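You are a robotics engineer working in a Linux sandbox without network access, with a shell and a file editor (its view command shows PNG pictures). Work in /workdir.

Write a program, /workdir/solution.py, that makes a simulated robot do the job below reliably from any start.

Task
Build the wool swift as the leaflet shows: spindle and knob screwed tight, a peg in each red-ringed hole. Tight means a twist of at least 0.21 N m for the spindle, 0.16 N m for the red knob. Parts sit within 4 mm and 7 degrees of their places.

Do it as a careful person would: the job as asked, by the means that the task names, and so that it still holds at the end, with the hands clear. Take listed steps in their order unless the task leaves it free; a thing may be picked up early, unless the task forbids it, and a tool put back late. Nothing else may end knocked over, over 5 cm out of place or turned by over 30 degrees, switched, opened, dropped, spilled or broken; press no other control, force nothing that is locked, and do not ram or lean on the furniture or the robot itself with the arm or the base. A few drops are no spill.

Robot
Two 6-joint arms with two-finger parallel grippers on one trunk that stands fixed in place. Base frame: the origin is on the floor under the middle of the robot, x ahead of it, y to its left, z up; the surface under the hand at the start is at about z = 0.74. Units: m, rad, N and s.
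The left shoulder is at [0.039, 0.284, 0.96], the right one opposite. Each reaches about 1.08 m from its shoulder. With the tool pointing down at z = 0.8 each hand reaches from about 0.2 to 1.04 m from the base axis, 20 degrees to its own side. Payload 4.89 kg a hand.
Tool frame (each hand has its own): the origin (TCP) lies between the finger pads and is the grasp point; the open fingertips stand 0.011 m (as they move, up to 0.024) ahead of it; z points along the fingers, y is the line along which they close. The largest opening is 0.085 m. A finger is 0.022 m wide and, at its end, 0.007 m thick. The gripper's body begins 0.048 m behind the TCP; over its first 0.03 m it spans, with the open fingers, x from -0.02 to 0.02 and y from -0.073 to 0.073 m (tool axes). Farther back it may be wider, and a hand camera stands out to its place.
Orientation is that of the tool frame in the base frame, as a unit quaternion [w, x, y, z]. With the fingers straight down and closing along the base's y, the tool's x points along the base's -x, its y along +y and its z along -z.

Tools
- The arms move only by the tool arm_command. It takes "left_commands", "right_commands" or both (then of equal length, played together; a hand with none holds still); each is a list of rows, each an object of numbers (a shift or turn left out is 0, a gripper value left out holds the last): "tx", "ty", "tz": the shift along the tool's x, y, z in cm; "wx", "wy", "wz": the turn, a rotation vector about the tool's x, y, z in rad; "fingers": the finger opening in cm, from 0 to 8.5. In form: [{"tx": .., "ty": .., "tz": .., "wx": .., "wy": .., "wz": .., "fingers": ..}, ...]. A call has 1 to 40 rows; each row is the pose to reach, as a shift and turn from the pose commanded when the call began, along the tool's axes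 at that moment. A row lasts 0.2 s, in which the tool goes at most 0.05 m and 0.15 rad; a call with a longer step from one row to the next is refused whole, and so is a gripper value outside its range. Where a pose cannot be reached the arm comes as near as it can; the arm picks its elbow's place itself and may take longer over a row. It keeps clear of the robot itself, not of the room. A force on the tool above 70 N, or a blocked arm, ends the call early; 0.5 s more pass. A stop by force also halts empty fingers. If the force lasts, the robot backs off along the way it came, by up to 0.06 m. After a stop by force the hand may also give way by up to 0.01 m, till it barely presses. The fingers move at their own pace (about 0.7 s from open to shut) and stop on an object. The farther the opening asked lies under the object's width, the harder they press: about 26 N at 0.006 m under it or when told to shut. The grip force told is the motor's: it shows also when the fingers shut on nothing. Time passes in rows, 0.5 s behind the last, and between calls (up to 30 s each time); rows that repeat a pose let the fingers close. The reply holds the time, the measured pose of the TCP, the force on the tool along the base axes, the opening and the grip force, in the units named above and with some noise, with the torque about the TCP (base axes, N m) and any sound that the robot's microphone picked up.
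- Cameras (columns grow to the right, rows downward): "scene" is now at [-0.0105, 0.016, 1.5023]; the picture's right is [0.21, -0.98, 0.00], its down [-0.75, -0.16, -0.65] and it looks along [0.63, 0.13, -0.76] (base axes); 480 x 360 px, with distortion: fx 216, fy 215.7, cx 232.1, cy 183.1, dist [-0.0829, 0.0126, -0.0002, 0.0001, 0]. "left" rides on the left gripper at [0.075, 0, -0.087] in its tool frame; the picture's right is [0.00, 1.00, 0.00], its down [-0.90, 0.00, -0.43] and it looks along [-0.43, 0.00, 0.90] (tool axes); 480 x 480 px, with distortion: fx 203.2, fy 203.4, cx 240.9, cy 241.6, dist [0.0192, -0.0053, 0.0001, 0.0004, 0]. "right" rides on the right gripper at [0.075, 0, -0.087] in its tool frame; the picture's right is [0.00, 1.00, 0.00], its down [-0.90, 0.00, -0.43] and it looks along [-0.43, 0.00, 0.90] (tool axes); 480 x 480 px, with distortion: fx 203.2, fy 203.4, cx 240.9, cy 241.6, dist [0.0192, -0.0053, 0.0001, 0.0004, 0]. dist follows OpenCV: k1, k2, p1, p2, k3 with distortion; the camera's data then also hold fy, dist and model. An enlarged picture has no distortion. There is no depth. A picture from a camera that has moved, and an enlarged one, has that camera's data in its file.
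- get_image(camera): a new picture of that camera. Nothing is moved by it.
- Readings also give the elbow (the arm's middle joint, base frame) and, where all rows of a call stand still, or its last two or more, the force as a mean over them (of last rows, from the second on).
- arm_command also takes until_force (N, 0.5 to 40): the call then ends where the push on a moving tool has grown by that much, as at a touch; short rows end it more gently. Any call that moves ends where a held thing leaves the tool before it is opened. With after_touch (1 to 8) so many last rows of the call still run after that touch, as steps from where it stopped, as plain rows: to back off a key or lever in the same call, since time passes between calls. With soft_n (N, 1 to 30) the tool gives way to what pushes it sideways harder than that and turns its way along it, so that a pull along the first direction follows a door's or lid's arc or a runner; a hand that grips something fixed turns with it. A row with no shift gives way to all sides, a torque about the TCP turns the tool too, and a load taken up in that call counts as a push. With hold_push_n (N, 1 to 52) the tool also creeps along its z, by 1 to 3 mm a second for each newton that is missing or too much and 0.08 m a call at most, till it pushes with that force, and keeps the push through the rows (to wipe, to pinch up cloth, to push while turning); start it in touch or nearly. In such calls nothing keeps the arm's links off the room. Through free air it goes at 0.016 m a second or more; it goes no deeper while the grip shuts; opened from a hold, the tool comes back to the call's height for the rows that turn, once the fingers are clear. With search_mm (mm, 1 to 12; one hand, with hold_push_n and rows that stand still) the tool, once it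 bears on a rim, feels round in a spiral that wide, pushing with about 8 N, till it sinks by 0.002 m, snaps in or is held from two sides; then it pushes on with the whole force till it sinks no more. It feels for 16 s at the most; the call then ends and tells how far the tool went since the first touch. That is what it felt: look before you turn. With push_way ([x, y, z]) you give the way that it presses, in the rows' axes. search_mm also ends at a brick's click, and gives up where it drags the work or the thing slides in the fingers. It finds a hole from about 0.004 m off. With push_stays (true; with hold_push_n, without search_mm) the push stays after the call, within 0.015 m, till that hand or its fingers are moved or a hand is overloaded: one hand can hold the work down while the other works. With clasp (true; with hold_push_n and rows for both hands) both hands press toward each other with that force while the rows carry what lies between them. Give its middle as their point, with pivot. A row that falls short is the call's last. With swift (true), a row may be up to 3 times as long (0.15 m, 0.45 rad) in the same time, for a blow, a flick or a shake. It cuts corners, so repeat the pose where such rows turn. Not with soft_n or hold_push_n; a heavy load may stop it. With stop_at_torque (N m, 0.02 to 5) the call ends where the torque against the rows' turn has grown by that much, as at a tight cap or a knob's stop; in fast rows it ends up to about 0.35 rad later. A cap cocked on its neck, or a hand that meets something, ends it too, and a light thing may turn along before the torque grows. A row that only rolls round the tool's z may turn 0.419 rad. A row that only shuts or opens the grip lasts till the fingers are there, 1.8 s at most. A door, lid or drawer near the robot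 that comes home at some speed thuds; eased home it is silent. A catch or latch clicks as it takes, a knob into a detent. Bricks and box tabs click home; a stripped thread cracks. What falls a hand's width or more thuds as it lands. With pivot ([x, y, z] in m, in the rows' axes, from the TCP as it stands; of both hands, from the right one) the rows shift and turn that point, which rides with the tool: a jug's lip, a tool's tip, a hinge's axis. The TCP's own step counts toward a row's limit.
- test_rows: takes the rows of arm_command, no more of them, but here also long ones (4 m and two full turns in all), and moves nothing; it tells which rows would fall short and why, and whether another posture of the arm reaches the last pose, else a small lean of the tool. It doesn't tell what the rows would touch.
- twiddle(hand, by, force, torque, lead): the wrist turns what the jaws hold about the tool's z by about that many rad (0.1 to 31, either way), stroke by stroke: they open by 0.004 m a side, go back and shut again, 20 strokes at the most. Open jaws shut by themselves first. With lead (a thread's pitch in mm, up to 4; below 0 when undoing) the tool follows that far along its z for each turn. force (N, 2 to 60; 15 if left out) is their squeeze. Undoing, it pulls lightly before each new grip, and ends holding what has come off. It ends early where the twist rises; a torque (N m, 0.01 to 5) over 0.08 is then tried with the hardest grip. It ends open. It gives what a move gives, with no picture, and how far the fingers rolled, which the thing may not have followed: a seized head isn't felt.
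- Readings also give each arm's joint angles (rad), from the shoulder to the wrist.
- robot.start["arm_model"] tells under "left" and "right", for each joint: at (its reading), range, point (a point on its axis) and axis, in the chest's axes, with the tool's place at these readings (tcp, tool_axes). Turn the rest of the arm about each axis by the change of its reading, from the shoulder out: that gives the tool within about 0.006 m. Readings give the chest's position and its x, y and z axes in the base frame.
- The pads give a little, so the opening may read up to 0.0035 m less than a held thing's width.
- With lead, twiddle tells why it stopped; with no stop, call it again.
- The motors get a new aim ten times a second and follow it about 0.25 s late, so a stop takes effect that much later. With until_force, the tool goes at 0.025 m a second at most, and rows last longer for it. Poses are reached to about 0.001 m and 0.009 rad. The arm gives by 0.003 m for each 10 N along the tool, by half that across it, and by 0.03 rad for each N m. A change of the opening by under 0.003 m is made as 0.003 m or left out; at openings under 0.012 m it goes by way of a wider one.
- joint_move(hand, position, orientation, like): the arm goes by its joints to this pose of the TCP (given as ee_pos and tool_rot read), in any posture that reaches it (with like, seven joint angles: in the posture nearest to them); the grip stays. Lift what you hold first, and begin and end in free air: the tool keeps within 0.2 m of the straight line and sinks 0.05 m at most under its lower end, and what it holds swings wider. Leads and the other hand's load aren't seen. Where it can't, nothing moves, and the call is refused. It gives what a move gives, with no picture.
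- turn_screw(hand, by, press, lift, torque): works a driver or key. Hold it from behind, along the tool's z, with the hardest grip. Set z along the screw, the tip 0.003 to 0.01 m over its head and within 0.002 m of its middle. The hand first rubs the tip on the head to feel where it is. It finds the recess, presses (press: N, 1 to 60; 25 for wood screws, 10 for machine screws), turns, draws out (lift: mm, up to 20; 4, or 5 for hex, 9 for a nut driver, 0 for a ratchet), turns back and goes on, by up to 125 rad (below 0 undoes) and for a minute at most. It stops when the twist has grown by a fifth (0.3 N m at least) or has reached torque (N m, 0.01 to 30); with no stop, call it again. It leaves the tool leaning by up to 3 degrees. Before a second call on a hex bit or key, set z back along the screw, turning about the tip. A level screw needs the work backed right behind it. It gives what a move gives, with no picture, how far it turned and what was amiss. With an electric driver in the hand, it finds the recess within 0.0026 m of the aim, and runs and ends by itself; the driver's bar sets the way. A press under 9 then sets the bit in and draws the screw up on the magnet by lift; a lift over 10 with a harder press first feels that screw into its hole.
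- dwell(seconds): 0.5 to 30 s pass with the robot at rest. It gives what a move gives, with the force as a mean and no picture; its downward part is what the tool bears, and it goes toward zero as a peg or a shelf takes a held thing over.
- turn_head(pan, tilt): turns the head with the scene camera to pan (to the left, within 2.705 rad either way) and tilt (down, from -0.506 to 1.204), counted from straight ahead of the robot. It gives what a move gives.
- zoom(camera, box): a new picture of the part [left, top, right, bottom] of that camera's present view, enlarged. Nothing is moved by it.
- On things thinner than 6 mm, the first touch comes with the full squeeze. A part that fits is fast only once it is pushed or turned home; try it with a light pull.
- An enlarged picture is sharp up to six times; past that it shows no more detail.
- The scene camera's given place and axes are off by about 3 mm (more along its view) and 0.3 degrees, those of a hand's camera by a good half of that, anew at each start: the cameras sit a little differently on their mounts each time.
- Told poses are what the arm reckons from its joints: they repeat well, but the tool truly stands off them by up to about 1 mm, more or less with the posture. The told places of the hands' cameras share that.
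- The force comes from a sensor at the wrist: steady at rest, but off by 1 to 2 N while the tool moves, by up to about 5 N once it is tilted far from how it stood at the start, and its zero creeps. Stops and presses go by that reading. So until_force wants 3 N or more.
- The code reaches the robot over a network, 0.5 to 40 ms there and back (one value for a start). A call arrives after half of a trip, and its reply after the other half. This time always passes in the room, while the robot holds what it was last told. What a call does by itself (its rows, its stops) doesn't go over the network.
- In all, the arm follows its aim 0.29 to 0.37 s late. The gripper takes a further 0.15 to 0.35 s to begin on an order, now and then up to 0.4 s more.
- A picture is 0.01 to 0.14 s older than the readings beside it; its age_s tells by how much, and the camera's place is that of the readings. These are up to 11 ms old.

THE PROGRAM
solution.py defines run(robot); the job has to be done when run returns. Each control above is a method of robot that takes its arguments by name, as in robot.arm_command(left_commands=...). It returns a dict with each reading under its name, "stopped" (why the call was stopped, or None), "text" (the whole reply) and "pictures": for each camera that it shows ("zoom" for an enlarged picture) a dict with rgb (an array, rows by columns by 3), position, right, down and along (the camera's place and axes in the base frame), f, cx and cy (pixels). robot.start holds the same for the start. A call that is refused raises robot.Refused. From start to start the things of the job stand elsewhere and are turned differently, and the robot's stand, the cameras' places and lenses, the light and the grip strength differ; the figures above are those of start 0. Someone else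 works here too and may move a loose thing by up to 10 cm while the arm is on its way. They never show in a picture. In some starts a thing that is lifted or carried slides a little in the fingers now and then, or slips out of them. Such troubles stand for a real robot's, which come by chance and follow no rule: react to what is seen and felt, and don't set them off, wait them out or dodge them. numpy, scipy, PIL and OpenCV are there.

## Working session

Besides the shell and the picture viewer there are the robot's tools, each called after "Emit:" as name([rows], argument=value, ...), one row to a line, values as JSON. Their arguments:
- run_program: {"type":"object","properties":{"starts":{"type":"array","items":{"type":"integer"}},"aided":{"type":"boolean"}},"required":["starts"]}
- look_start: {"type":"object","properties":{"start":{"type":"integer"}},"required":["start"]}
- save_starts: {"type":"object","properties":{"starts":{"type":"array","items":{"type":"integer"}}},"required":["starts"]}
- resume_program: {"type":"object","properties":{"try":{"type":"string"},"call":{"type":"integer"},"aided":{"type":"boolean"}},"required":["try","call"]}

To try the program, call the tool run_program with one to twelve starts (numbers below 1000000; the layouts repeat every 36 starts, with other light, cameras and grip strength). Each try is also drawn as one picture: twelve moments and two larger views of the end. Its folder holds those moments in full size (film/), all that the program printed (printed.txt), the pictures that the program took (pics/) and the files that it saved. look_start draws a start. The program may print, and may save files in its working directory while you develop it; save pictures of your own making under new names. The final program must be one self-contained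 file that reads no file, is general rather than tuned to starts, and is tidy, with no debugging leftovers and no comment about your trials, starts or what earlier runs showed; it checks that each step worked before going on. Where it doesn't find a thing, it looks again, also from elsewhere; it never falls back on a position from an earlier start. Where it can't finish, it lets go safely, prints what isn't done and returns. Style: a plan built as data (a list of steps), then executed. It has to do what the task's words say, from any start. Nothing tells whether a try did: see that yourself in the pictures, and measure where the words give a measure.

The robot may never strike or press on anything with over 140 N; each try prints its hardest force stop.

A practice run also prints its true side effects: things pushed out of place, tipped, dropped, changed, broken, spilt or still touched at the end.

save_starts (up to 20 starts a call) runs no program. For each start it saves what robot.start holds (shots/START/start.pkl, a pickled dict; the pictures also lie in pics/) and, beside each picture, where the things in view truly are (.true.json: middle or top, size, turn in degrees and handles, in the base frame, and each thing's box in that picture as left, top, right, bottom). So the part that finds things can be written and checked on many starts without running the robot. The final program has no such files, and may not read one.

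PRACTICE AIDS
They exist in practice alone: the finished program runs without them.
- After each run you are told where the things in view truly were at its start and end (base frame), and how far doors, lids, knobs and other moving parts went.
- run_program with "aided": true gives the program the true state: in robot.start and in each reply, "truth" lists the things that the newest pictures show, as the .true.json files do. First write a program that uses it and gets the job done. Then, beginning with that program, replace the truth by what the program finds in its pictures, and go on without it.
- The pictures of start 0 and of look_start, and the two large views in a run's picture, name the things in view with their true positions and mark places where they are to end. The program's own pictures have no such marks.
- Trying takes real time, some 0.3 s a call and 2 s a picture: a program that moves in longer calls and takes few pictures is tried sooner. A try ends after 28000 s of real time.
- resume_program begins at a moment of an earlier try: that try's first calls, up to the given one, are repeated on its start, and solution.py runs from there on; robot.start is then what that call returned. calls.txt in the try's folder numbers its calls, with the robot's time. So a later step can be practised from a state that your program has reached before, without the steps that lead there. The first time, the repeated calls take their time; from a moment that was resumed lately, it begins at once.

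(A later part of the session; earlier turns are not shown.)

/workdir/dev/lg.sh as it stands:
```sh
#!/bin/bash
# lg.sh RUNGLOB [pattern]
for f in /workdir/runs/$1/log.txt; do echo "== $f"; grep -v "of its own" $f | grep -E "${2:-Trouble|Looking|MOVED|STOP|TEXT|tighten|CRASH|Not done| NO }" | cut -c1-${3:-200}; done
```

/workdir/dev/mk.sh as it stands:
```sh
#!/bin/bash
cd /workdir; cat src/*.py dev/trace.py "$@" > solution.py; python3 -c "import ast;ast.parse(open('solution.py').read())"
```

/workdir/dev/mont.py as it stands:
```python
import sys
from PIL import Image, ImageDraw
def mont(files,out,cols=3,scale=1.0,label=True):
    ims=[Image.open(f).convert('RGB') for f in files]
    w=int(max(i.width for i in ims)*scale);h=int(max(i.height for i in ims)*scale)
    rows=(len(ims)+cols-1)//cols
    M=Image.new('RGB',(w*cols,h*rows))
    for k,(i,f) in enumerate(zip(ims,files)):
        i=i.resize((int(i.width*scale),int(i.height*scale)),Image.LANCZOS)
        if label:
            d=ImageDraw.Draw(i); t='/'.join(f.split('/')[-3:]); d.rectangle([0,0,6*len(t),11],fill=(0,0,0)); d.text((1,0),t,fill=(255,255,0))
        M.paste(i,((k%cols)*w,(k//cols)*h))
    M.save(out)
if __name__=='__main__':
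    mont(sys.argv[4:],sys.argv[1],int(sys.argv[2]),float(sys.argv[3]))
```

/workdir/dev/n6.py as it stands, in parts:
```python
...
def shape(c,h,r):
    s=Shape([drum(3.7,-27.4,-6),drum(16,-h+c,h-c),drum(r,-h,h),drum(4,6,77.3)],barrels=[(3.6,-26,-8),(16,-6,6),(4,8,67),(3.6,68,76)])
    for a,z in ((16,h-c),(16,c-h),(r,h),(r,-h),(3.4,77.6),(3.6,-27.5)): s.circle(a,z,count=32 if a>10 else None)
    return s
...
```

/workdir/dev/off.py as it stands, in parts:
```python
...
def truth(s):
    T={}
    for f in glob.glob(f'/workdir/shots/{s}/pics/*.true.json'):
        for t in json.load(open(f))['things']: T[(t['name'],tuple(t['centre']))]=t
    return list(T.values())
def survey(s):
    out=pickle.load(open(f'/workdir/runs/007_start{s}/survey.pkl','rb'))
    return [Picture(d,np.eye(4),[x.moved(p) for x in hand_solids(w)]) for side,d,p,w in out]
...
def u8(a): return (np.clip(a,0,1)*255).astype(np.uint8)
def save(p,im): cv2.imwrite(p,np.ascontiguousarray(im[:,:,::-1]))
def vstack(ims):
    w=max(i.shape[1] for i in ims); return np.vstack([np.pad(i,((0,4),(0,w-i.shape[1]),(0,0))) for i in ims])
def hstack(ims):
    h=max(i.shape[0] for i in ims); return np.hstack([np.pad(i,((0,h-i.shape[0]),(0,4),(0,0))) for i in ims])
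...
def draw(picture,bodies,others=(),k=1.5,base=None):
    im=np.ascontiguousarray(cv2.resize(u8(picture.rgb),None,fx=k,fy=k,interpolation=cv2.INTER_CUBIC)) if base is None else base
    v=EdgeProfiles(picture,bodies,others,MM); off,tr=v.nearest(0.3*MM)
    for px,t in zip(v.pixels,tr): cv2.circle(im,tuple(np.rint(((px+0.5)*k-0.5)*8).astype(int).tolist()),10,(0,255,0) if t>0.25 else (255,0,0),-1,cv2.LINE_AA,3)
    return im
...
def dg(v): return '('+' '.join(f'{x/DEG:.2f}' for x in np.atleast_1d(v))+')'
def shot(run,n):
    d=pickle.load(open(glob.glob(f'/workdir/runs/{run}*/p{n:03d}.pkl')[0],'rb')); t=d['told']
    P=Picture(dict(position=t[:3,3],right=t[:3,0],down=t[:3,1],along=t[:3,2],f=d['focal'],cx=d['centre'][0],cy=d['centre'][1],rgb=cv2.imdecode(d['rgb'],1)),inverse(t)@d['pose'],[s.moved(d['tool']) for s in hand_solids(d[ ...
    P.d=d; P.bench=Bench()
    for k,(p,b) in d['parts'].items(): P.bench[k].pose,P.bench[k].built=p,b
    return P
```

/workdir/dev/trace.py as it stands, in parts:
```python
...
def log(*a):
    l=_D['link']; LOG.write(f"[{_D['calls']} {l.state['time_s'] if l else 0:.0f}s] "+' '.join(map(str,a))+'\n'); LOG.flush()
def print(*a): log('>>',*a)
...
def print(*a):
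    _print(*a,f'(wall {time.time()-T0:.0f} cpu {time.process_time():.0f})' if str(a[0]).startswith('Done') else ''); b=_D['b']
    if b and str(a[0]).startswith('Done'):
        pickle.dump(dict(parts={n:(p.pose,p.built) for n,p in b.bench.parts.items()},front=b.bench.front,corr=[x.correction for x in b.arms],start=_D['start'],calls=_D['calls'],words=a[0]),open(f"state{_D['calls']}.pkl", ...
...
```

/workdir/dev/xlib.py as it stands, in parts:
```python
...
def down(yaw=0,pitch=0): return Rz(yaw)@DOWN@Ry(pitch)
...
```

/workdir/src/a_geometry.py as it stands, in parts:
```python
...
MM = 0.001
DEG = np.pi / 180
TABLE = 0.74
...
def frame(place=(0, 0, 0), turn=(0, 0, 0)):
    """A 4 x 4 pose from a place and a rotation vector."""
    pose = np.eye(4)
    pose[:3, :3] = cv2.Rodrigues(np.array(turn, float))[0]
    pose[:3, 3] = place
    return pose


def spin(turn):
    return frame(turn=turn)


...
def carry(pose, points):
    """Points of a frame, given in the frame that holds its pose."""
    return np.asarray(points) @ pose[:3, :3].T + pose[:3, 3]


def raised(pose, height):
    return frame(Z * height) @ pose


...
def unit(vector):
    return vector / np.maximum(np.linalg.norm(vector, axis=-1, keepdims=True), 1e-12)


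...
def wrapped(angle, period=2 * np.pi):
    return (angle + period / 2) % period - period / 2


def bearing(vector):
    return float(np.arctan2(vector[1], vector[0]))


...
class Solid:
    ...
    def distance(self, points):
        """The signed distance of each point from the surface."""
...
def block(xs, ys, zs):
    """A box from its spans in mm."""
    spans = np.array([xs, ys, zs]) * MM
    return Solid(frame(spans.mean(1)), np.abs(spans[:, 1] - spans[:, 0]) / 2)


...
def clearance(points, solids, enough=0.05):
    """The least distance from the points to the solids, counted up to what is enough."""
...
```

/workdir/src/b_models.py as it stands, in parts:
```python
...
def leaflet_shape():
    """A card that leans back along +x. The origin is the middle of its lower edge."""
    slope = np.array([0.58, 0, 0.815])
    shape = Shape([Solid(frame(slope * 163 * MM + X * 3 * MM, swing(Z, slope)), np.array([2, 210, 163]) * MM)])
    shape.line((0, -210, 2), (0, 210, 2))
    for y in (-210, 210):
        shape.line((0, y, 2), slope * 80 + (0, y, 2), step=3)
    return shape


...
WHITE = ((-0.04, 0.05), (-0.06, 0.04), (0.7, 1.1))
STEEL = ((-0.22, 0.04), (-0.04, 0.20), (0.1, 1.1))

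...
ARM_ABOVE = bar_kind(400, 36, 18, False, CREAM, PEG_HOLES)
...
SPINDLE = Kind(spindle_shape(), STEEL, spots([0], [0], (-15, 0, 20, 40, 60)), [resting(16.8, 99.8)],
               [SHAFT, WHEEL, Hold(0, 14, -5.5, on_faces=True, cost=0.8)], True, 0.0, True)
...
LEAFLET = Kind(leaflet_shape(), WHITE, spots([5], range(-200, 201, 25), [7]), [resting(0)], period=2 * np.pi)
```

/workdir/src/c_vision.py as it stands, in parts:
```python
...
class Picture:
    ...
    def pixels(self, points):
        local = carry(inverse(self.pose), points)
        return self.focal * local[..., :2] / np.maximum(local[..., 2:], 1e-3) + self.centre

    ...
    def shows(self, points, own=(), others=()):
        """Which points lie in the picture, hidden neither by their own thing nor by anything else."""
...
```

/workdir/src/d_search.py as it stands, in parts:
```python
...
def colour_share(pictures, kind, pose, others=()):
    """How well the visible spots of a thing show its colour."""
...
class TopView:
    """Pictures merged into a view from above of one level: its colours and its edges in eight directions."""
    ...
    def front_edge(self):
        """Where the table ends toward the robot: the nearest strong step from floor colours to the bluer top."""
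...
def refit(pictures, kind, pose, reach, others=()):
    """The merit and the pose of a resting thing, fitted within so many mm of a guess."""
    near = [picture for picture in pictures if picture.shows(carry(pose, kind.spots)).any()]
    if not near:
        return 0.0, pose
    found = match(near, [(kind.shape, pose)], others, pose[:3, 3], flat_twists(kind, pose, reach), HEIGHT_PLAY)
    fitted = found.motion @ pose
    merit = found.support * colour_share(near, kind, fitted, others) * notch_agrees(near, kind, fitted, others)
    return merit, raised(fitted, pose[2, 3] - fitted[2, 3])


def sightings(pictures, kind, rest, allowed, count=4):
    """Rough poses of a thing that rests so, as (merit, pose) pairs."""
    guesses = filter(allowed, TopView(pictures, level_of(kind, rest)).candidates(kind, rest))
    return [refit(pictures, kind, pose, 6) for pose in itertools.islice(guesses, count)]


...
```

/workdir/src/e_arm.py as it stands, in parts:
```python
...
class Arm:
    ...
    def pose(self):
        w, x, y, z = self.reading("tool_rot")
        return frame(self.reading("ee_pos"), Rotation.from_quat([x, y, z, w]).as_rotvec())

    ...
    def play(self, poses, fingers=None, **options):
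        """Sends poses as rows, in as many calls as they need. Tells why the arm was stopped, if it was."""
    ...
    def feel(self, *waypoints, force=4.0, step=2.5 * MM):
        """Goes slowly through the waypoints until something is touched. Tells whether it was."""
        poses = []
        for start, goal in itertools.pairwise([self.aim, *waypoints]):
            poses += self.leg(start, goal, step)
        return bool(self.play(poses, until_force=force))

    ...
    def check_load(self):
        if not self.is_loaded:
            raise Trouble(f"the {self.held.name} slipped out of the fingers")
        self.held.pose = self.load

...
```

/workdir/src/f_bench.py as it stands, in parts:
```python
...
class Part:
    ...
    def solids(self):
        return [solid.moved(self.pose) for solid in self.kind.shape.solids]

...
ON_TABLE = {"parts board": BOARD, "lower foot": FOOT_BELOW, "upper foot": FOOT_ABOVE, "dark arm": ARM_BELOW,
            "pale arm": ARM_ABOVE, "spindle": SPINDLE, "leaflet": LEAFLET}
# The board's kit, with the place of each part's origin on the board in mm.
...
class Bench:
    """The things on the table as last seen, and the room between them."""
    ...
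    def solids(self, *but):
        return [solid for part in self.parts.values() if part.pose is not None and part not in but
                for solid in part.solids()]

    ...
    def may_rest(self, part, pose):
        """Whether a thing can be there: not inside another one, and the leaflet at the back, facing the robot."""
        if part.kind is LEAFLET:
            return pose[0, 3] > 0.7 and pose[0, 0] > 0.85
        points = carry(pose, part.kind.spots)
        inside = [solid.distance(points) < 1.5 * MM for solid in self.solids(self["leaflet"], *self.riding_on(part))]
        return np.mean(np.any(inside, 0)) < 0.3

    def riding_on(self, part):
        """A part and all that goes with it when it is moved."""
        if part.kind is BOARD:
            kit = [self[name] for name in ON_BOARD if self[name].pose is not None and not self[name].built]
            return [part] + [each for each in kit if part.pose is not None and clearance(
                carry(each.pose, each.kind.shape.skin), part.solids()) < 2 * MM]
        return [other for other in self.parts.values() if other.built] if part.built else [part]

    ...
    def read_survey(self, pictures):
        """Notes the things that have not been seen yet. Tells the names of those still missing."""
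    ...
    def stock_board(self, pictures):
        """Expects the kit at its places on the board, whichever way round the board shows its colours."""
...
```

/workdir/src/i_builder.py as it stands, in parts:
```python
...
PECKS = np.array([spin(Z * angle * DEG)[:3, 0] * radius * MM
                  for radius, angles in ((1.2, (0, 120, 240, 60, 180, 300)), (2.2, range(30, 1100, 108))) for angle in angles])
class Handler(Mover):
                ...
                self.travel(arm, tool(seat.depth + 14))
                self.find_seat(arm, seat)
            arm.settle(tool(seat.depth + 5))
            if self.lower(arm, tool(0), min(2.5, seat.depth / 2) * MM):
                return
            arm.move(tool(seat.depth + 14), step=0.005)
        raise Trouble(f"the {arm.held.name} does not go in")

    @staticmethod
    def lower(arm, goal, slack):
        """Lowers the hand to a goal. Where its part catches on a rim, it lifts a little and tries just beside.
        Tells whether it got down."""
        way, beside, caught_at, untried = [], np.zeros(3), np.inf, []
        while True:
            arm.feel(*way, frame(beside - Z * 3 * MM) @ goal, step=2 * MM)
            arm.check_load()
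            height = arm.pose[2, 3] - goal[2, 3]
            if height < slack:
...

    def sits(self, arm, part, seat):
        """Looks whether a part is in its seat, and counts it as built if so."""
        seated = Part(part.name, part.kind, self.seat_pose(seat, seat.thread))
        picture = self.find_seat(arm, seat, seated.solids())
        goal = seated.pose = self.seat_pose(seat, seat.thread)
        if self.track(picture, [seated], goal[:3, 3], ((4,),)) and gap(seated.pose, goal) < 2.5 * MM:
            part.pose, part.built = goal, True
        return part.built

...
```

```bash
cd /workdir && dev/lg.sh "031_start*" "Trouble|Looking|MOVED|STOP|TEXT|tighten|CRASH|Not done| NO |STRIP" 330 | sed 's/lower foot:[^ ]* //g; s/\/0\.[0-9]*//g'; sed -n '/STRIP TEST/,$p' runs/031_start4/log.txt | grep twiddle | cut -c1-200
cat > dev/pecks.py <<'E'
import sys,glob,re
for f in sorted(glob.glob(f'/workdir/runs/{sys.argv[1]}/log.txt')):
    out=[];n=0;H=[]
    for l in open(f):
        m=re.search(r'feel . 4 hit \(\S+ \S+ (\S+)\)',l)
        if m: H.append(round(float(m[1])-3))
        if 'Done:' in l:
            H=[h for h in H if h>2]
            if H and 'lower foot' not in l and 'screw' not in l: out.append(l.split('Done: ')[1].split('.')[0].split(' the ')[1][:10]+':'+','.join(map(str,H)))
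            H=[]
    print(f.split('/')[-2],' | '.join(out))
E
python3 dev/pecks.py "031*"
```

```text
== /workdir/runs/031_start4/log.txt
[109 422s]   tighten True zero 0.02 21 44 52 | dark arm:-12 spindle:-176 red knob:-96 -> dark arm:-12 spindle:177 red knob:-96
[273 939s]   STOP twiddle it turns too hard, or the strokes slip, at about 0.66 N m
[283 955s]   tighten True zero -0.02 53 54 | dark arm:-98 spindle:165 red knob:-71 -> dark arm:-99 spindle:165 red knob:-73
[362 1122s] STRIP TEST dark arm:-91 spindle:165 red knob:-73
[374 1165s]   STOP twiddle the twist at the wrist rose to the torque asked for
[375 1165s] STRIP 0.5 dark arm:-92 spindle:164 red knob:-73
[377 1176s] STRIP 0.8 dark arm:-93 spindle:163 red knob:-75
[379 1204s] STRIP 1.2 dark arm:-94 spindle:162 red knob:-76
[381 1232s] STRIP 2.0 dark arm:-95 spindle:161 red knob:-77
== /workdir/runs/031_start5/log.txt
[100 393s]   STOP twiddle it turns too hard, or the strokes slip, at about 0.09 N m
[115 419s]   tighten True zero 0.04 22 13 36 34 49 46 | dark arm:6 spindle:-115 red knob:-92 -> dark arm:6 spindle:-123 red knob:-92
[236 856s]   STOP twiddle it turns too hard, or the strokes slip, at about 0.44 N m
[246 872s]   tighten True zero 0.02 29 40 37 | dark arm:-98 spindle:-131 red knob:-81 -> dark arm:-99 spindle:-131 red knob:-86
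== /workdir/runs/031_start6/log.txt
[111 398s]   STOP twiddle it turns too hard, or the strokes slip, at about 0.07 N m
[148 439s]   tighten False zero -0.08 -1 0 -0 1 -1 -3 3 3 4 6 7 4 7 10 8 8 16 9 7 8 7 13 11 9 12 13 9 12 8 | dark arm:-2 spindle:73 red knob:-95 -> dark arm:-2 spindle:-12 red knob:-95
[158 484s]   STOP twiddle it turns too hard, or the strokes slip, at about 0.13 N m
[176 510s]   tighten True zero -0.12 27 42 37 30 24 30 37 48 52 | dark arm:-2 spindle:148 red knob:-95 -> dark arm:-2 spindle:140 red knob:-95
[286 727s] >> Trouble: the dark arm does not go in. 
[384 1111s]   STOP twiddle it turns too hard, or the strokes slip, at about 0.46 N m
[405 1137s]   tighten True zero 0.02 33 30 29 28 25 20 14 11 8 3 20 37 46 | dark arm:-23 spindle:133 red knob:-83 -> dark arm:-24 spindle:131 red knob:-84
== /workdir/runs/031_start7/log.txt
[17 48s]   track ov009 lower foot NO 0.23/106 (-2.3 9.9 -0.4) (-1.8) err(-68.9 -13.5 0.0) yaw-0.2 colour 0.76
[17 48s] >> Looking for the lower foot. 
[23 56s]   MOVED spindle (88.3 -44.4 0.0) (0.4)
[74 179s]   track ov031 spindle NO 0.16/109 (-3.5 8.0 0.0) (-5.2) err(-190.2 283.7 -0.5) tilt100 colour 0.00
[74 179s] >> Looking for the spindle. 
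[82 199s]   track ov036 spindle NO 0.34/101 (18.9 6.3 0.1) (-3.3) err(-271.2 285.8 -0.5) tilt100 colour 0.00
[84 206s]   track ov037 spindle NO 0.46/132 (-0.6 6.8 0.0) (5.4) err(-283.7 285.9 -0.5) tilt100 colour 0.00
[144 524s]   STOP twiddle it turns too hard, or the strokes slip, at about 0.19 N m
[162 549s]   tighten True zero 0.11 14 33 42 37 23 22 37 51 55 | dark arm:-2 spindle:126 red knob:-99 -> dark arm:-2 spindle:117 red knob:-99
[309 1026s]   STOP twiddle it turns too hard, or the strokes slip, at about 0.60 N m
[319 1040s]   tighten True zero -0.01 32 47 47 | dark arm:-22 spindle:107 red knob:-90 -> dark arm:-22 spindle:107 red knob:-90
[374 1165s]   STOP twiddle the twist at the wrist rose to the torque asked for
[374 1165s]   twiddle 3.0  | fingers rolled: 0.0 | strokes: 2 | stopped: the twist at the wrist rose to the torque asked for z 0.8651
[376 1176s]   twiddle 3.0  | fingers rolled: 3.002 | strokes: 2 z 0.8644
[378 1204s]   twiddle 3.0  | fingers rolled: 3.002 | strokes: 3 z 0.8643
[380 1232s]   twiddle 3.0  | fingers rolled: 3.002 | strokes: 3 z 0.8643
031_start4 dark arm, :29,29,29,29,29,29,29,29,29,30,31,32,32,31,29,28,29,29,29,29,28,29,28,28,29,31,30,29,30,28,28,28,28,26,27 | pale arm a:20,21,20,22
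031_start5 spindle in:13,12,13,13 | pale arm a:20,20,19,20,20
031_start6 upper foot:12,12 | spindle in:4 | dark arm, :28,29,28,28,28,29,28,28,28,29,28,28,30,29,29,28,28,28,28,28,28,28,28,28,28,28,29,29,30,28,29,30,31,29,28,29,28,28,28,28,29,28,28,30,30,28,30,28,28,28,28,4,29 | first peg:5,4
031_start7 spindle in:5,14,14 | wooden spa:59,60,59 | bearing ri:37,37,37,30,28,29 | dark arm, :29,28,29,28,29,29,28,29,30,31,30,28,28,28,30,29,28
```

```bash
cd /workdir && python3 dev/pecks.py "030*"; python3 dev/pecks.py "02[0-7]*"; sed -n '/Done: slide on the bearing/,/Done: slide on the dark/p' runs/031_start4/log.txt | cut -c1-120 | awk 'NR>5' | head -40;  sed -n '/Done: slide on the bearing/,/Done: slide on the dark/p' runs/031_start6/log.txt | cut -c1-140 | grep -v feel
```

```text
030_start0 upper foot:12 | dark arm, :29,28,16 | brass coll:21,11 | red knob o:3
030_start2 spindle in:4,13,13,13,13,13,13,13,13,13,6,13,12,12,13,13,12,13,12,12,4,13,13
030_start3 wooden spa:69 | bearing ri:48,38 | dark arm, :39,29 | pale arm a:23,4,3,3 | third peg:6,5,3
020_start1 
021_start1 upper foot:12,12
022_start1 
023_start1 bearing ri:50,50,50
024_start1 
025_start1 dark arm, :30 | pale arm a:21
026_start1 red knob o:3
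027_start1 
[152 522s]   track ov042 dark arm OK 0.93/118 (0.1 0.0 0.1) (0.0) err(-1.7 -0.9 -0.0) yaw-0.6 
[153 525s]   shut l (36.0) 39.6
[156 532s]   grasp ov043 dark arm 0.97/72 (-1.9 -0.9 0.0) (0.0 0.1 0.1) err(-0.9 -0.5 -0.2) yaw-0.4
[156 532s]   track ov043 lower foot OK 0.99/155 (0.1 0.8 0.0) (-0.1) err(-1.1 -1.0 0.0) yaw-0.5 
[159 536s]   settle 3 (-0.7 0.2 -0.2) (0.1 -0.1 -0.1)
[160 539s]   feel l 4 hit (0.1 -0.8 32.1) F [0 0 0]
[161 541s]   feel l 4 hit (-0.5 -0.2 31.8) F [ 0 -1  0]
[162 542s]   feel l 4 hit (0.9 0.2 32.1) F [ 0 -2  0]
[163 544s]   feel l 4 hit (0.1 0.7 31.6) F [1 0 1]
[164 546s]   feel l 4 hit (-0.5 -0.0 32.2) F [ 1 -1 -1]
[165 548s]   feel l 4 hit (0.6 -0.3 31.9) F [1 1 1]
[166 550s]   feel l 4 hit (-0.1 0.7 31.8) F [0 1 0]
[167 552s]   feel l 4 hit (-1.0 -0.2 31.9) F [0 0 0]
[168 554s]   feel l 4 hit (1.2 -0.6 31.8) F [1 0 1]
[169 555s]   feel l 4 hit (-0.5 1.1 32.6) F [ 2  1 -1]
[170 557s]   feel l 4 hit (-1.2 -0.9 33.7) F [-2  1 -1]
[171 558s]   feel l 4 hit (1.8 -1.1 34.8) F [ 1 -3 -2]
[172 560s]   feel l 4 hit (1.3 1.5 34.5) F [ 4  0 -2]
[173 561s]   feel l 4 hit (-1.9 0.8 33.9) F [ 1  2 -2]
[174 563s]   feel l 4 hit (-0.5 -1.8 31.8) F [-1 -1  0]
[175 565s]   feel l 4 hit (1.1 0.3 31.5) F [ 2  0 -1]
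[176 567s]   feel l 4 hit (-1.0 1.2 31.9) F [ 0  2 -2]
[178 569s]   grasp ov044 dark arm 0.94/72 (0.2 -0.2 -0.0) (-0.0 0.1 0.0) err(-1.4 -0.8 0.3) yaw-0.5 tilt1
[178 569s]   track ov044 lower foot OK 0.94/149 (-0.5 -0.2 -0.2) (0.0) err(-0.7 -0.2 0.0) yaw-0.5 
[180 573s]   feel l 4 hit (0.4 0.1 31.8) F [0 1 1]
[181 575s]   feel l 4 hit (-0.4 0.2 31.8) F [ 1 -1  0]
[182 577s]   feel l 4 hit (0.5 -0.7 31.7) F [ 1 -1  0]
[183 579s]   feel l 4 hit (0.1 0.5 31.2) F [1 0 2]
[184 581s]   feel l 4 hit (-0.1 -0.4 31.7) F [1 0 0]
[185 582s]   feel l 4 hit (0.7 -0.3 31.5) F [2 0 1]
[186 584s]   feel l 4 hit (-0.9 0.8 31.3) F [0 0 1]
[187 586s]   feel l 4 hit (-0.5 -0.5 31.8) F [-1  0 -2]
[188 588s]   feel l 4 hit (1.0 -0.8 34.2) F [ 1  0 -2]
[189 589s]   feel l 4 hit (0.1 1.4 33.4) F [ 1  1 -1]
[190 591s]   feel l 4 hit (-1.3 -0.0 31.7) F [0 0 0]
[191 592s]   feel l 4 hit (1.1 -1.5 32.8) F [ 1  0 -2]
[192 594s]   feel l 4 hit (0.4 0.9 31.2) F [ 2  0 -1]
[193 597s]   feel l 4 hit (-1.4 1.0 31.3) F [1 1 0]
[194 598s]   feel l 4 hit (-0.1 -1.2 31.5) F [-1  0  1]
[195 600s]   feel l 4 hit (1.2 -0.1 31.4) F [2 0 1]
[211 586s] >> Done: slide on the bearing ring. (wall 517 cpu 38)
[211 586s]   plan dark arm l w36/52 lean0 yaw-3 [0.84  0.49  0.749] 
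[214 598s]   track ov046 dark arm OK 0.89/132 (-1.8 0.4 0.3) (0.0) err(-2.1 1.7 0.0) yaw-0.5 
[214 598s]   plan dark arm l w36/52 lean0 yaw-3 [0.838 0.491 0.749] 
[217 602s]   track ov047 dark arm OK 0.94/124 (0.4 -0.2 0.3) (-0.0) err(-1.7 1.5 0.0) yaw-0.5 
[218 605s]   shut l (36.0) 25.6
[221 612s]   grasp ov048 dark arm 0.89/70 (0.1 0.5 0.1) (0.0 0.1 -0.2) err(-2.2 1.4 -0.1) yaw0.2
[221 612s]   track ov048 lower foot OK 0.93/169 (-1.0 1.3 -0.0) (-0.2) err(-2.1 0.9 0.0) yaw-0.2 
[224 616s]   settle 3 (-0.5 0.1 -0.0) (0.2 0.1 -0.1)
[243 651s]   grasp ov049 dark arm 0.86/68 (-0.0 -0.2 -0.8) (0.1 1.6 0.2) err(-1.9 1.5 -0.2) yaw-0.0 tilt1
[243 651s]   track ov049 lower foot OK 0.81/136 (-1.3 -1.0 0.1) (0.1) err(-2.4 0.9 0.0) yaw-0.1 
[246 655s]   settle 3 (-0.0 -0.6 0.2) (-0.1 -0.0 -0.1)
[265 689s]   grasp ov050 dark arm 0.89/67 (-0.4 0.4 -0.8) (0.0 1.5 0.1) err(-1.1 1.7 -0.5) yaw-0.1 tilt1
[265 689s]   track ov050 lower foot OK 0.81/129 (-0.7 -0.4 0.0) (0.1) err(-2.1 1.5 0.0) yaw-0.1 
[268 693s]   settle 3 (0.3 -0.3 -0.2) (0.2 0.0 0.1)
[286 727s] >> Trouble: the dark arm does not go in. 
[291 736s]   grasp ov051 dark arm 0.86/70 (-0.2 -1.5 -0.8) (0.0 1.4 -0.1) err(-1.4 1.4 -0.2) yaw0.2 tilt1
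[303 763s]   track ov056 lower foot OK 0.95/196 (-0.5 -2.8 -0.2) (0.1) err(-1.6 -0.3 0.0) yaw0.0 
[303 763s]   plan dark arm l w36/52 lean0 yaw-60 [0.659 0.25  0.749] 
[306 774s]   track ov057 dark arm OK 0.90/130 (-0.4 0.2 0.6) (-0.1) err(-1.7 1.0 0.0) yaw0.0 
[306 774s]   plan dark arm l w36/52 lean0 yaw-60 [0.658 0.25  0.749] 
[309 778s]   track ov058 dark arm OK 0.92/123 (0.4 -0.2 0.3) (0.0) err(-1.3 0.8 0.0) yaw0.0 
[310 780s]   shut l (36.0) 25.6
[313 786s]   grasp ov059 dark arm 0.97/68 (0.3 0.7 0.1) (0.0 0.1 0.2) err(-1.9 1.2 -0.6) yaw-0.3
[313 786s]   track ov059 lower foot OK 0.90/132 (-1.6 1.7 0.2) (-0.1) err(-3.3 1.4 0.0) yaw-0.1 
[316 791s]   settle 3 (-0.5 0.4 -0.1) (0.1 0.1 -0.4)
[321 802s]   track ov060 lower foot OK 0.95/91 (1.1 0.1 0.1) (-0.0) err(-2.1 1.4 0.0) yaw-0.1 
[321 802s]   track ov060 dark arm OK 1.00/46 (0.3 -0.3 -0.3) (0.0) err(-1.9 1.1 -0.0) yaw-0.0 
[321 802s] >> Done: slide on the dark arm, notch up. (wall 758 cpu 41)
```

```bash
cd /workdir && python3 - <<'E'
def edit(p,*pairs):
    s=open(p).read()
    for a,b in pairs:
        assert s.count(a)>=1,(p,a)
        s=s.replace(a,b)
    open(p,'w').write(s)
s=open('src/i_builder.py').read()
a,b=s.index("    @staticmethod\n    def lower("),s.index("    def sits(")
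s=s[:a]+'''    def lower(self, arm, goal, slack):
        """Lowers the hand to a goal, coaxing its part on wherever it catches. Tells whether it got down."""
        beside, caught_at, tries = np.zeros(3), np.inf, None
        while beside is not None:
            arm.feel(frame(beside - Z * 3 * MM) @ goal, step=2 * MM)
            arm.check_load()
            height = arm.pose[2, 3] - goal[2, 3]
            if height < slack:
                return True
            if height < caught_at - 1.5 * MM:
                caught_at, tries = height, self.coax(arm, raised(goal, height), beside)
            beside = next(tries, None)
        return False

    @staticmethod
    def coax(arm, caught, beside):
        """Tries to free a part from a rim, and yields where to press next. A tip is lifted and set down close by.
        A bore is rubbed along a star with a light push, so that it passes over the middle of its shaft."""
        if arm.held.kind.has_tip:
            for peck in beside + PECKS:
                arm.play([frame(peck + Z * 2 * MM) @ caught] * 2)
                yield peck
            return
        for radius, first in ((1.2, 0), (2.2, 0), (1.6, 22)):
            star = [spin(Z * (first + 135 * tip) * DEG)[:3, 0] * radius * MM for tip in range(9)] + [beside]
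            arm.play([frame(point - Z * 1.2 * MM) @ caught for point in star for _ in range(2)])
            yield beside

'''+s[b:]
open('src/i_builder.py','w').write(s)
E
cat > dev/n8.py <<'E'
exec(open('/workdir/dev/off.py').read())
pics=[shot('031_start7',n) for n in range(1,9)]
b=Bench(); b.read_survey(pics); print(b['spindle'].pose[:3,3]); sp=b['spindle']; sp.pose=None
for m,p in sightings(pics,SPINDLE,raised(SPINDLE.rests[0],TABLE),lambda pose:b.may_rest(sp,pose),8): print(round(m,2),p[:2,3].round(3),dg(bearing(p[:3,2])),round(colour_share(pics,SPINDLE,p),2))
T=TopView(pics,0.755); im=u8(T.rgb)[::-1,::-1]
save('/tmp/m.png',cv2.resize(im[40:300,80:540],None,fx=2.5,fy=2.5,interpolation=cv2.INTER_CUBIC))
E
python3 dev/n8.py; sed -n 1,12p runs/031_start7/log.txt | cut -c1-150
```

```text
[0.8676 0.1504 0.7568]
0.48 [0.868 0.15 ] (37.32) 0.7
0.15 [0.702 0.449] (2.43) 0.4
0.43 [0.803 0.489] (-1.81) 1.0
0.48 [0.581 0.491] (-1.10) 0.99
0.37 [0.684 0.561] (2.43) 0.91
0.42 [0.807 0.605] (3.04) 1.0
0.08 [0.727 0.562] (1.54) 0.33
0.29 [0.774 0.605] (176.83) 1.0
[14 22s] >> Done: find the parts. (wall 38 cpu 13)
[14 22s]   plan lower foot l w45/61 lean0 yaw3 [0.817 0.375 0.753] 
[17 48s]   track ov009 lower foot NO 0.23/106 (-2.3 9.9 -0.4) (-1.8) err(-68.9 -13.5 0.0) yaw-0.2 colour 0.76
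[17 48s] >> Looking for the lower foot. 
[23 56s]   MOVED spindle (88.3 -44.4 0.0) (0.4)
[23 56s]   plan lower foot l w45/61 lean0 yaw3 [0.887 0.389 0.753] 
[25 64s]   track ov014 lower foot OK 0.98/107 (0.8 0.1 -1.4) (0.0) err(1.9 1.0 0.0) yaw-0.4 
[25 64s]   plan lower foot l w45/61 lean0 yaw3 [0.888 0.389 0.753] 
[27 68s]   feel l 4 free (0.2 -0.4 -0.1) F [0 0 1]
[28 68s]   track ov015 lower foot OK 0.74/90 (-0.4 -0.1 -0.7) (0.8) err(1.5 0.9 0.0) yaw0.4 
[29 70s]   shut l (44.7) 38.5
[32 77s]   grasp ov016 lower foot 0.81/82 (1.1 1.8 1.7) (-0.0 -2.5 0.0) err(2.2 0.9 -1.8) yaw-0.1
```

View /tmp/m.png

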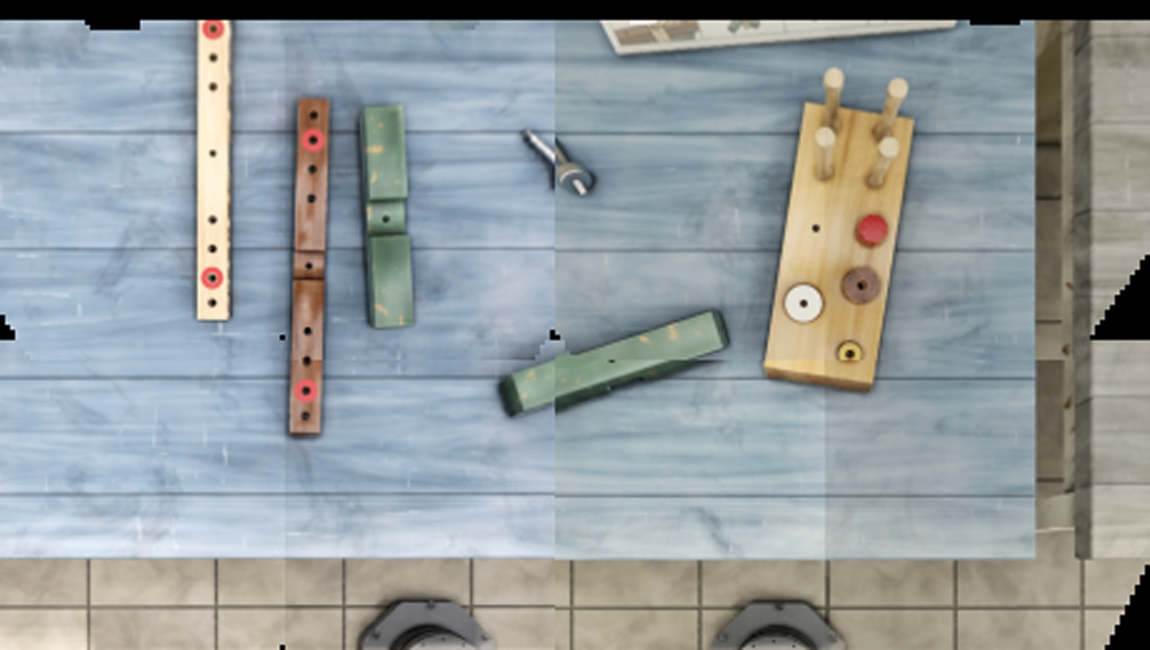

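```bash
cd /workdir && python3 - <<'E'
p='src/f_bench.py'; s=open(p).read()
a='''        points = carry(pose, part.kind.spots)
        inside = [solid.distance(points) < 1.5 * MM for solid in self.solids(self["leaflet"], *self.riding_on(part))]
        return np.mean(np.any(inside, 0)) < 0.3
'''
b='''        points, solids = carry(pose, part.kind.spots), self.solids(self["leaflet"], *self.riding_on(part))
        covered = np.mean(np.any([solid.distance(points) < 1.5 * MM for solid in solids], 0))
        return covered < 0.3 and clearance(carry(pose, part.kind.shape.skin), solids) > -5 * MM
'''
assert a in s; open(p,'w').write(s.replace(a,b))
p='src/b_models.py'; s=open(p).read()
a="STEEL = ((-0.22, 0.04), (-0.04, 0.20), (0.1, 1.1))"; assert a in s
open(p,'w').write(s.replace(a,"STEEL = ((-0.32, 0.10), (-0.10, 0.28), (0.05, 1.1))"))
E
cat > dev/n9.py <<'E'
exec(open('/workdir/dev/off.py').read())
for s in sys.argv[1:]:
    pics=[shot(s,n) for n in range(1,9)] if '_' in s else survey(int(s)); T={t['name']:t for t in truth(int(s.split('start')[-1]))}
    b=Bench(); out=[]
    for name in list(ON_TABLE)[:-1]:
        part=b[name]; F=sorted(sightings(pics,part.kind,raised(part.kind.rests[0],TABLE),lambda pose:b.may_rest(part,pose)),key=lambda e:-e[0])
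        ok=lambda p:np.linalg.norm((carry(p,Z*0.025*(name=='spindle'))-T[name]['centre'])[:2])<0.01 and (name!='spindle' or abs(wrapped(bearing(p[:3,2])-T[name]['yaw']*DEG))<0.3)
        t=max([m for m,p in F if ok(p)],default=0); f=max([m for m,p in F if not ok(p)],default=0); out.append(f'{name[:3]} {t:.2f}/{f:.2f}'+'!!'*int(t<f+0.1 or t<0.45))
        part.pose=F[0][1]
        if name=='parts board': b.stock_board(pics)
    print(s,' '.join(out),flush=True)
E
python3 dev/n9.py 1 2 3 4 5 6 8 10 12 > /tmp/a.txt & python3 dev/n9.py 14 16 17 030_start0 030_start2 030_start3 031_start4 031_start5 031_start6 031_start7 > /tmp/b.txt; wait; cat /tmp/a.txt /tmp/b.txt
```

```text
1 par 0.93/0.40 low 0.57/0.00 upp 0.70/0.22 dar 0.98/0.37 pal 0.97/0.30 spi 0.84/0.50
2 par 0.79/0.26 low 0.57/0.20 upp 0.64/0.20 dar 0.68/0.30 pal 0.94/0.31 spi 0.74/0.35
3 par 0.73/0.33 low 0.77/0.34 upp 0.82/0.16 dar 0.96/0.40 pal 0.93/0.26 spi 0.67/0.43
4 par 0.89/0.27 low 0.70/0.00 upp 0.72/0.21 dar 0.93/0.36 pal 0.99/0.32 spi 0.68/0.49
5 par 0.94/0.26 low 0.50/0.35 upp 0.74/0.27 dar 0.85/0.40 pal 0.97/0.35 spi 0.00/0.93!!
6 par 0.91/0.41 low 0.72/0.39 upp 0.76/0.23 dar 0.94/0.49 pal 0.97/0.30 spi 0.69/0.44
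8 par 0.88/0.28 low 0.66/0.14 upp 0.72/0.28 dar 0.89/0.38 pal 0.98/0.21 spi 0.00/0.82!!
10 par 0.84/0.33 low 0.79/0.00 upp 0.67/0.26 dar 0.82/0.38 pal 0.95/0.33 spi 0.80/0.51
12 par 0.79/0.30 low 0.76/0.24 upp 0.66/0.22 dar 0.91/0.17 pal 0.96/0.27 spi 0.60/0.57!!
14 par 0.87/0.28 low 0.58/0.00 upp 0.65/0.39 dar 0.71/0.20 pal 0.84/0.30 spi 0.80/0.46
16 par 0.80/0.32 low 0.56/0.17 upp 0.76/0.24 dar 0.85/0.37 pal 0.96/0.26 spi 0.87/0.56
17 par 0.88/0.35 low 0.69/0.00 upp 0.72/0.18 dar 0.77/0.35 pal 0.92/0.25 spi 0.86/0.44
030_start0 par 0.92/0.31 low 0.77/0.00 upp 0.93/0.24 dar 0.69/0.29 pal 0.90/0.31 spi 0.72/0.42
030_start2 par 0.78/0.23 low 0.54/0.24 upp 0.49/0.20 dar 0.64/0.29 pal 0.93/0.29 spi 0.74/0.38
030_start3 par 0.67/0.39 low 0.80/0.34 upp 0.82/0.17 dar 0.96/0.48 pal 0.95/0.25 spi 0.58/0.54!!
031_start4 par 0.89/0.28 low 0.70/0.21 upp 0.73/0.25 dar 0.95/0.32 pal 0.98/0.30 spi 0.66/0.46
031_start5 par 0.93/0.27 low 0.46/0.32 upp 0.70/0.22 dar 0.89/0.39 pal 0.96/0.34 spi 0.00/0.89!!
031_start6 par 0.87/0.53 low 0.72/0.32 upp 0.80/0.24 dar 0.95/0.45 pal 0.95/0.36 spi 0.49/0.47!!
031_start7 par 0.88/0.31 low 0.81/0.18 upp 0.75/0.25 dar 0.69/0.32 pal 0.91/0.26 spi 0.55/0.48!!
```

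```bash
cd /workdir && cat > dev/n10.py <<'E'
exec(open('/workdir/dev/off.py').read())
rows=[]
for s in sys.argv[2:]:
    pics=[shot(s,n) for n in range(1,9)] if '_' in s else survey(int(s))
    b=Bench(); b.read_survey(pics); part=b['spindle']; part.pose=None
    F=sorted(sightings(pics,part.kind,raised(part.kind.rests[0],TABLE),lambda pose:b.may_rest(part,pose)),key=lambda e:-e[0]); ims=[]
    for m,p in F[:3]:
        c=carry(p,Z*0.025); P=max((q for q in pics if q.shows(c[None])[0]),key=lambda q:unit(q.eye-c)[2],default=pics[0])
        im=np.pad(draw(P,[(SPINDLE.shape,p)],k=2),((100,100),(100,100),(0,0))); x,y=(P.pixels(c)*2).astype(int)+100; im=np.ascontiguousarray(im[y-100:y+100,x-100:x+100])
        cv2.putText(im,f'{m:.2f} {c[0]:.2f} {c[1]:.2f}',(2,14),0,0.5,(255,0,255),1); ims.append(im)
    rows.append(hstack(ims))
save(sys.argv[1],vstack(rows))
E
python3 dev/n10.py /tmp/a.png 12 16 030_start3 & python3 dev/n10.py /tmp/b.png 031_start6 031_start7 1; wait; python3 dev/mont.py /tmp/m.png 2 1 /tmp/a.png /tmp/b.png
```

```text
(no output)
```

View /tmp/m.png

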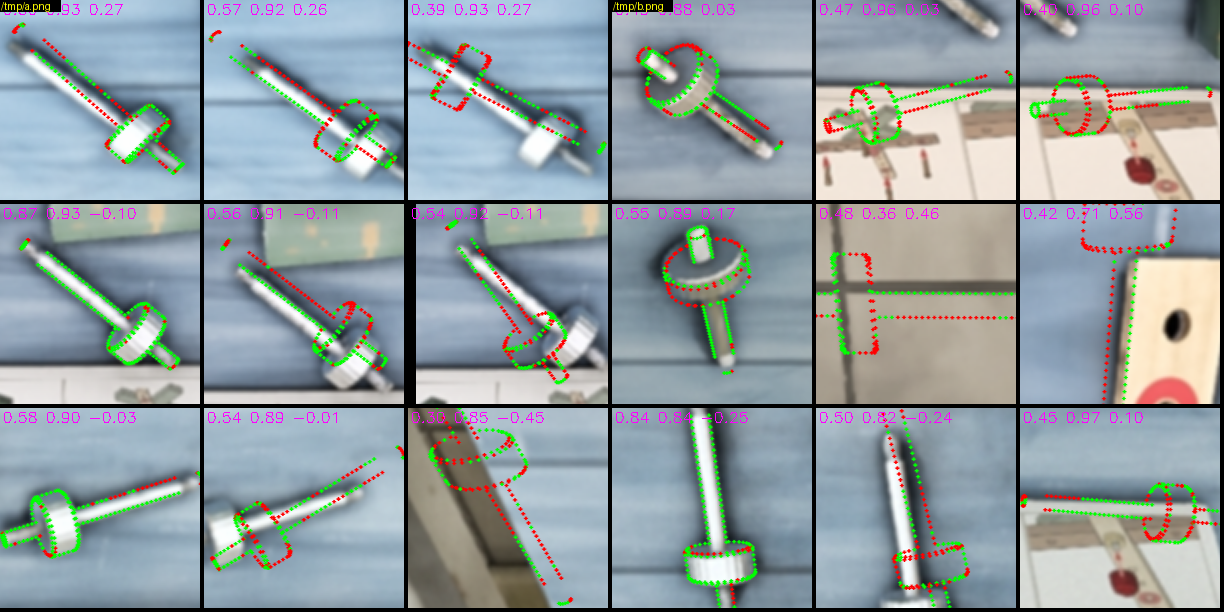

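```bash
cd /workdir && python3 - <<'E'
def edit(p,*pairs):
    s=open(p).read()
    for a,b in pairs:
        assert s.count(a)>=1,(p,a)
        s=s.replace(a,b)
    open(p,'w').write(s)
edit('src/f_bench.py',
('''"pale arm": ARM_ABOVE, "spindle": SPINDLE, "leaflet": LEAFLET}''','''"pale arm": ARM_ABOVE, "leaflet": LEAFLET, "spindle": SPINDLE}'''),
('''        """Whether a thing can be there: not inside another one, and the leaflet at the back, facing the robot."""
        if part.kind is LEAFLET:
            return pose[0, 3] > 0.7 and pose[0, 0] > 0.85
        points, solids = carry(pose, part.kind.spots), self.solids(self["leaflet"], *self.riding_on(part))
''','''        """Whether a thing can be there: on the table, not inside another one, and the leaflet facing the robot."""
        if pose[0, 3] < self.front or (part.kind is LEAFLET and (pose[0, 3] < 0.7 or pose[0, 0] < 0.85)):
            return False
        points, solids = carry(pose, part.kind.spots), self.solids(*self.riding_on(part))
'''))
edit('src/b_models.py',
('''np.array([2, 210, 163]) * MM)])''','''np.array([2, 210, 163]) * MM),
                   block((25, 190), (-210, 210), (0, 25))])'''))
edit('src/d_search.py',
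('''    if not near:
        return 0.0, pose
''','''    if not near:
        return 0.0, pose
    if kind.is_round:
        near = [max(near, key=lambda picture: picture.shows(carry(pose, kind.spots)).sum() + unit(picture.eye - pose[:3, 3])[2])]
'''))
s=open('dev/n9.py').read()
s=s.replace("b=Bench(); out=[]","b=Bench(); out=[]; b.front=TopView(pics,TABLE).front_edge()").replace("list(ON_TABLE)[:-1]","ON_TABLE")
s=s.replace("        ok=lambda","        if name=='leaflet': part.pose=F[0][1]; out.append(f'lea {F[0][0]:.2f} {part.pose[:2,3].round(2)}'); continue\n        ok=lambda").replace("<0.01 and (name!='spindle' or abs(wrapped(bearing(p[:3,2])-T[name]['yaw']*DEG))<0.3)","<(0.03 if name=='spindle' else 0.01)")
open('dev/n9.py','w').write(s)
E
python3 dev/n9.py 1 2 3 4 5 6 8 10 12 > /tmp/a.txt & python3 dev/n9.py 14 16 17 030_start0 030_start2 030_start3 031_start4 031_start5 031_start6 031_start7 > /tmp/b.txt; wait; cat /tmp/a.txt /tmp/b.txt | sed 's/par [^ ]* //; s/dar.*lea/lea/'
```

```text
1 low 0.57/0.00 upp 0.70/0.22 lea 0.81 [ 0.97 -0.05] spi 0.84/0.31
2 low 0.57/0.20 upp 0.64/0.20 lea 0.71 [ 0.96 -0.23] spi 0.74/0.31
3 low 0.77/0.34 upp 0.82/0.16 lea 0.74 [ 0.97 -0.1 ] spi 0.67/0.41
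4 low 0.70/0.00 upp 0.72/0.21 lea 0.69 [ 0.97 -0.11] spi 0.86/0.31
5 low 0.50/0.35 upp 0.74/0.27 lea 0.63 [ 1.01 -0.09] spi 0.93/0.48
6 low 0.72/0.39 upp 0.76/0.23 lea 0.59 [ 0.95 -0.05] spi 0.86/0.41
8 low 0.66/0.14 upp 0.72/0.28 lea 0.52 [ 0.88 -0.2 ] spi 0.81/0.55
10 low 0.79/0.00 upp 0.67/0.26 lea 0.66 [ 1.01 -0.06] spi 0.80/0.51
12 low 0.76/0.24 upp 0.66/0.22 lea 0.93 [ 1.06 -0.  ] spi 0.77/0.29
14 low 0.58/0.00 upp 0.65/0.39 lea 0.59 [ 0.91 -0.09] spi 0.80/0.52
16 low 0.56/0.17 upp 0.76/0.24 lea 0.61 [ 0.97 -0.12] spi 0.87/0.53
17 low 0.69/0.00 upp 0.72/0.18 lea 0.61 [ 0.85 -0.14] spi 0.72/0.36
030_start0 low 0.77/0.00 upp 0.93/0.24 lea 0.89 [ 1.02 -0.15] spi 0.73/0.47
030_start2 low 0.54/0.24 upp 0.49/0.20 lea 0.77 [ 0.97 -0.23] spi 0.74/0.27
030_start3 low 0.80/0.34 upp 0.82/0.17 lea 0.55 [ 0.98 -0.1 ] spi 0.58/0.31
031_start4 low 0.70/0.21 upp 0.73/0.25 lea 0.53 [ 0.97 -0.12] spi 0.60/0.35
031_start5 low 0.46/0.32 upp 0.70/0.22 lea 0.61 [ 1.01 -0.09] spi 0.89/0.70
031_start6 low 0.72/0.32 upp 0.80/0.24 lea 0.57 [ 0.95 -0.05] spi 0.78/0.52
031_start7 low 0.81/0.18 upp 0.75/0.25 lea 0.93 [ 1.04 -0.1 ] spi 0.50/0.45!!
```

```bash
cd /workdir && dev/mk.sh
```

```text
(no output)
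```

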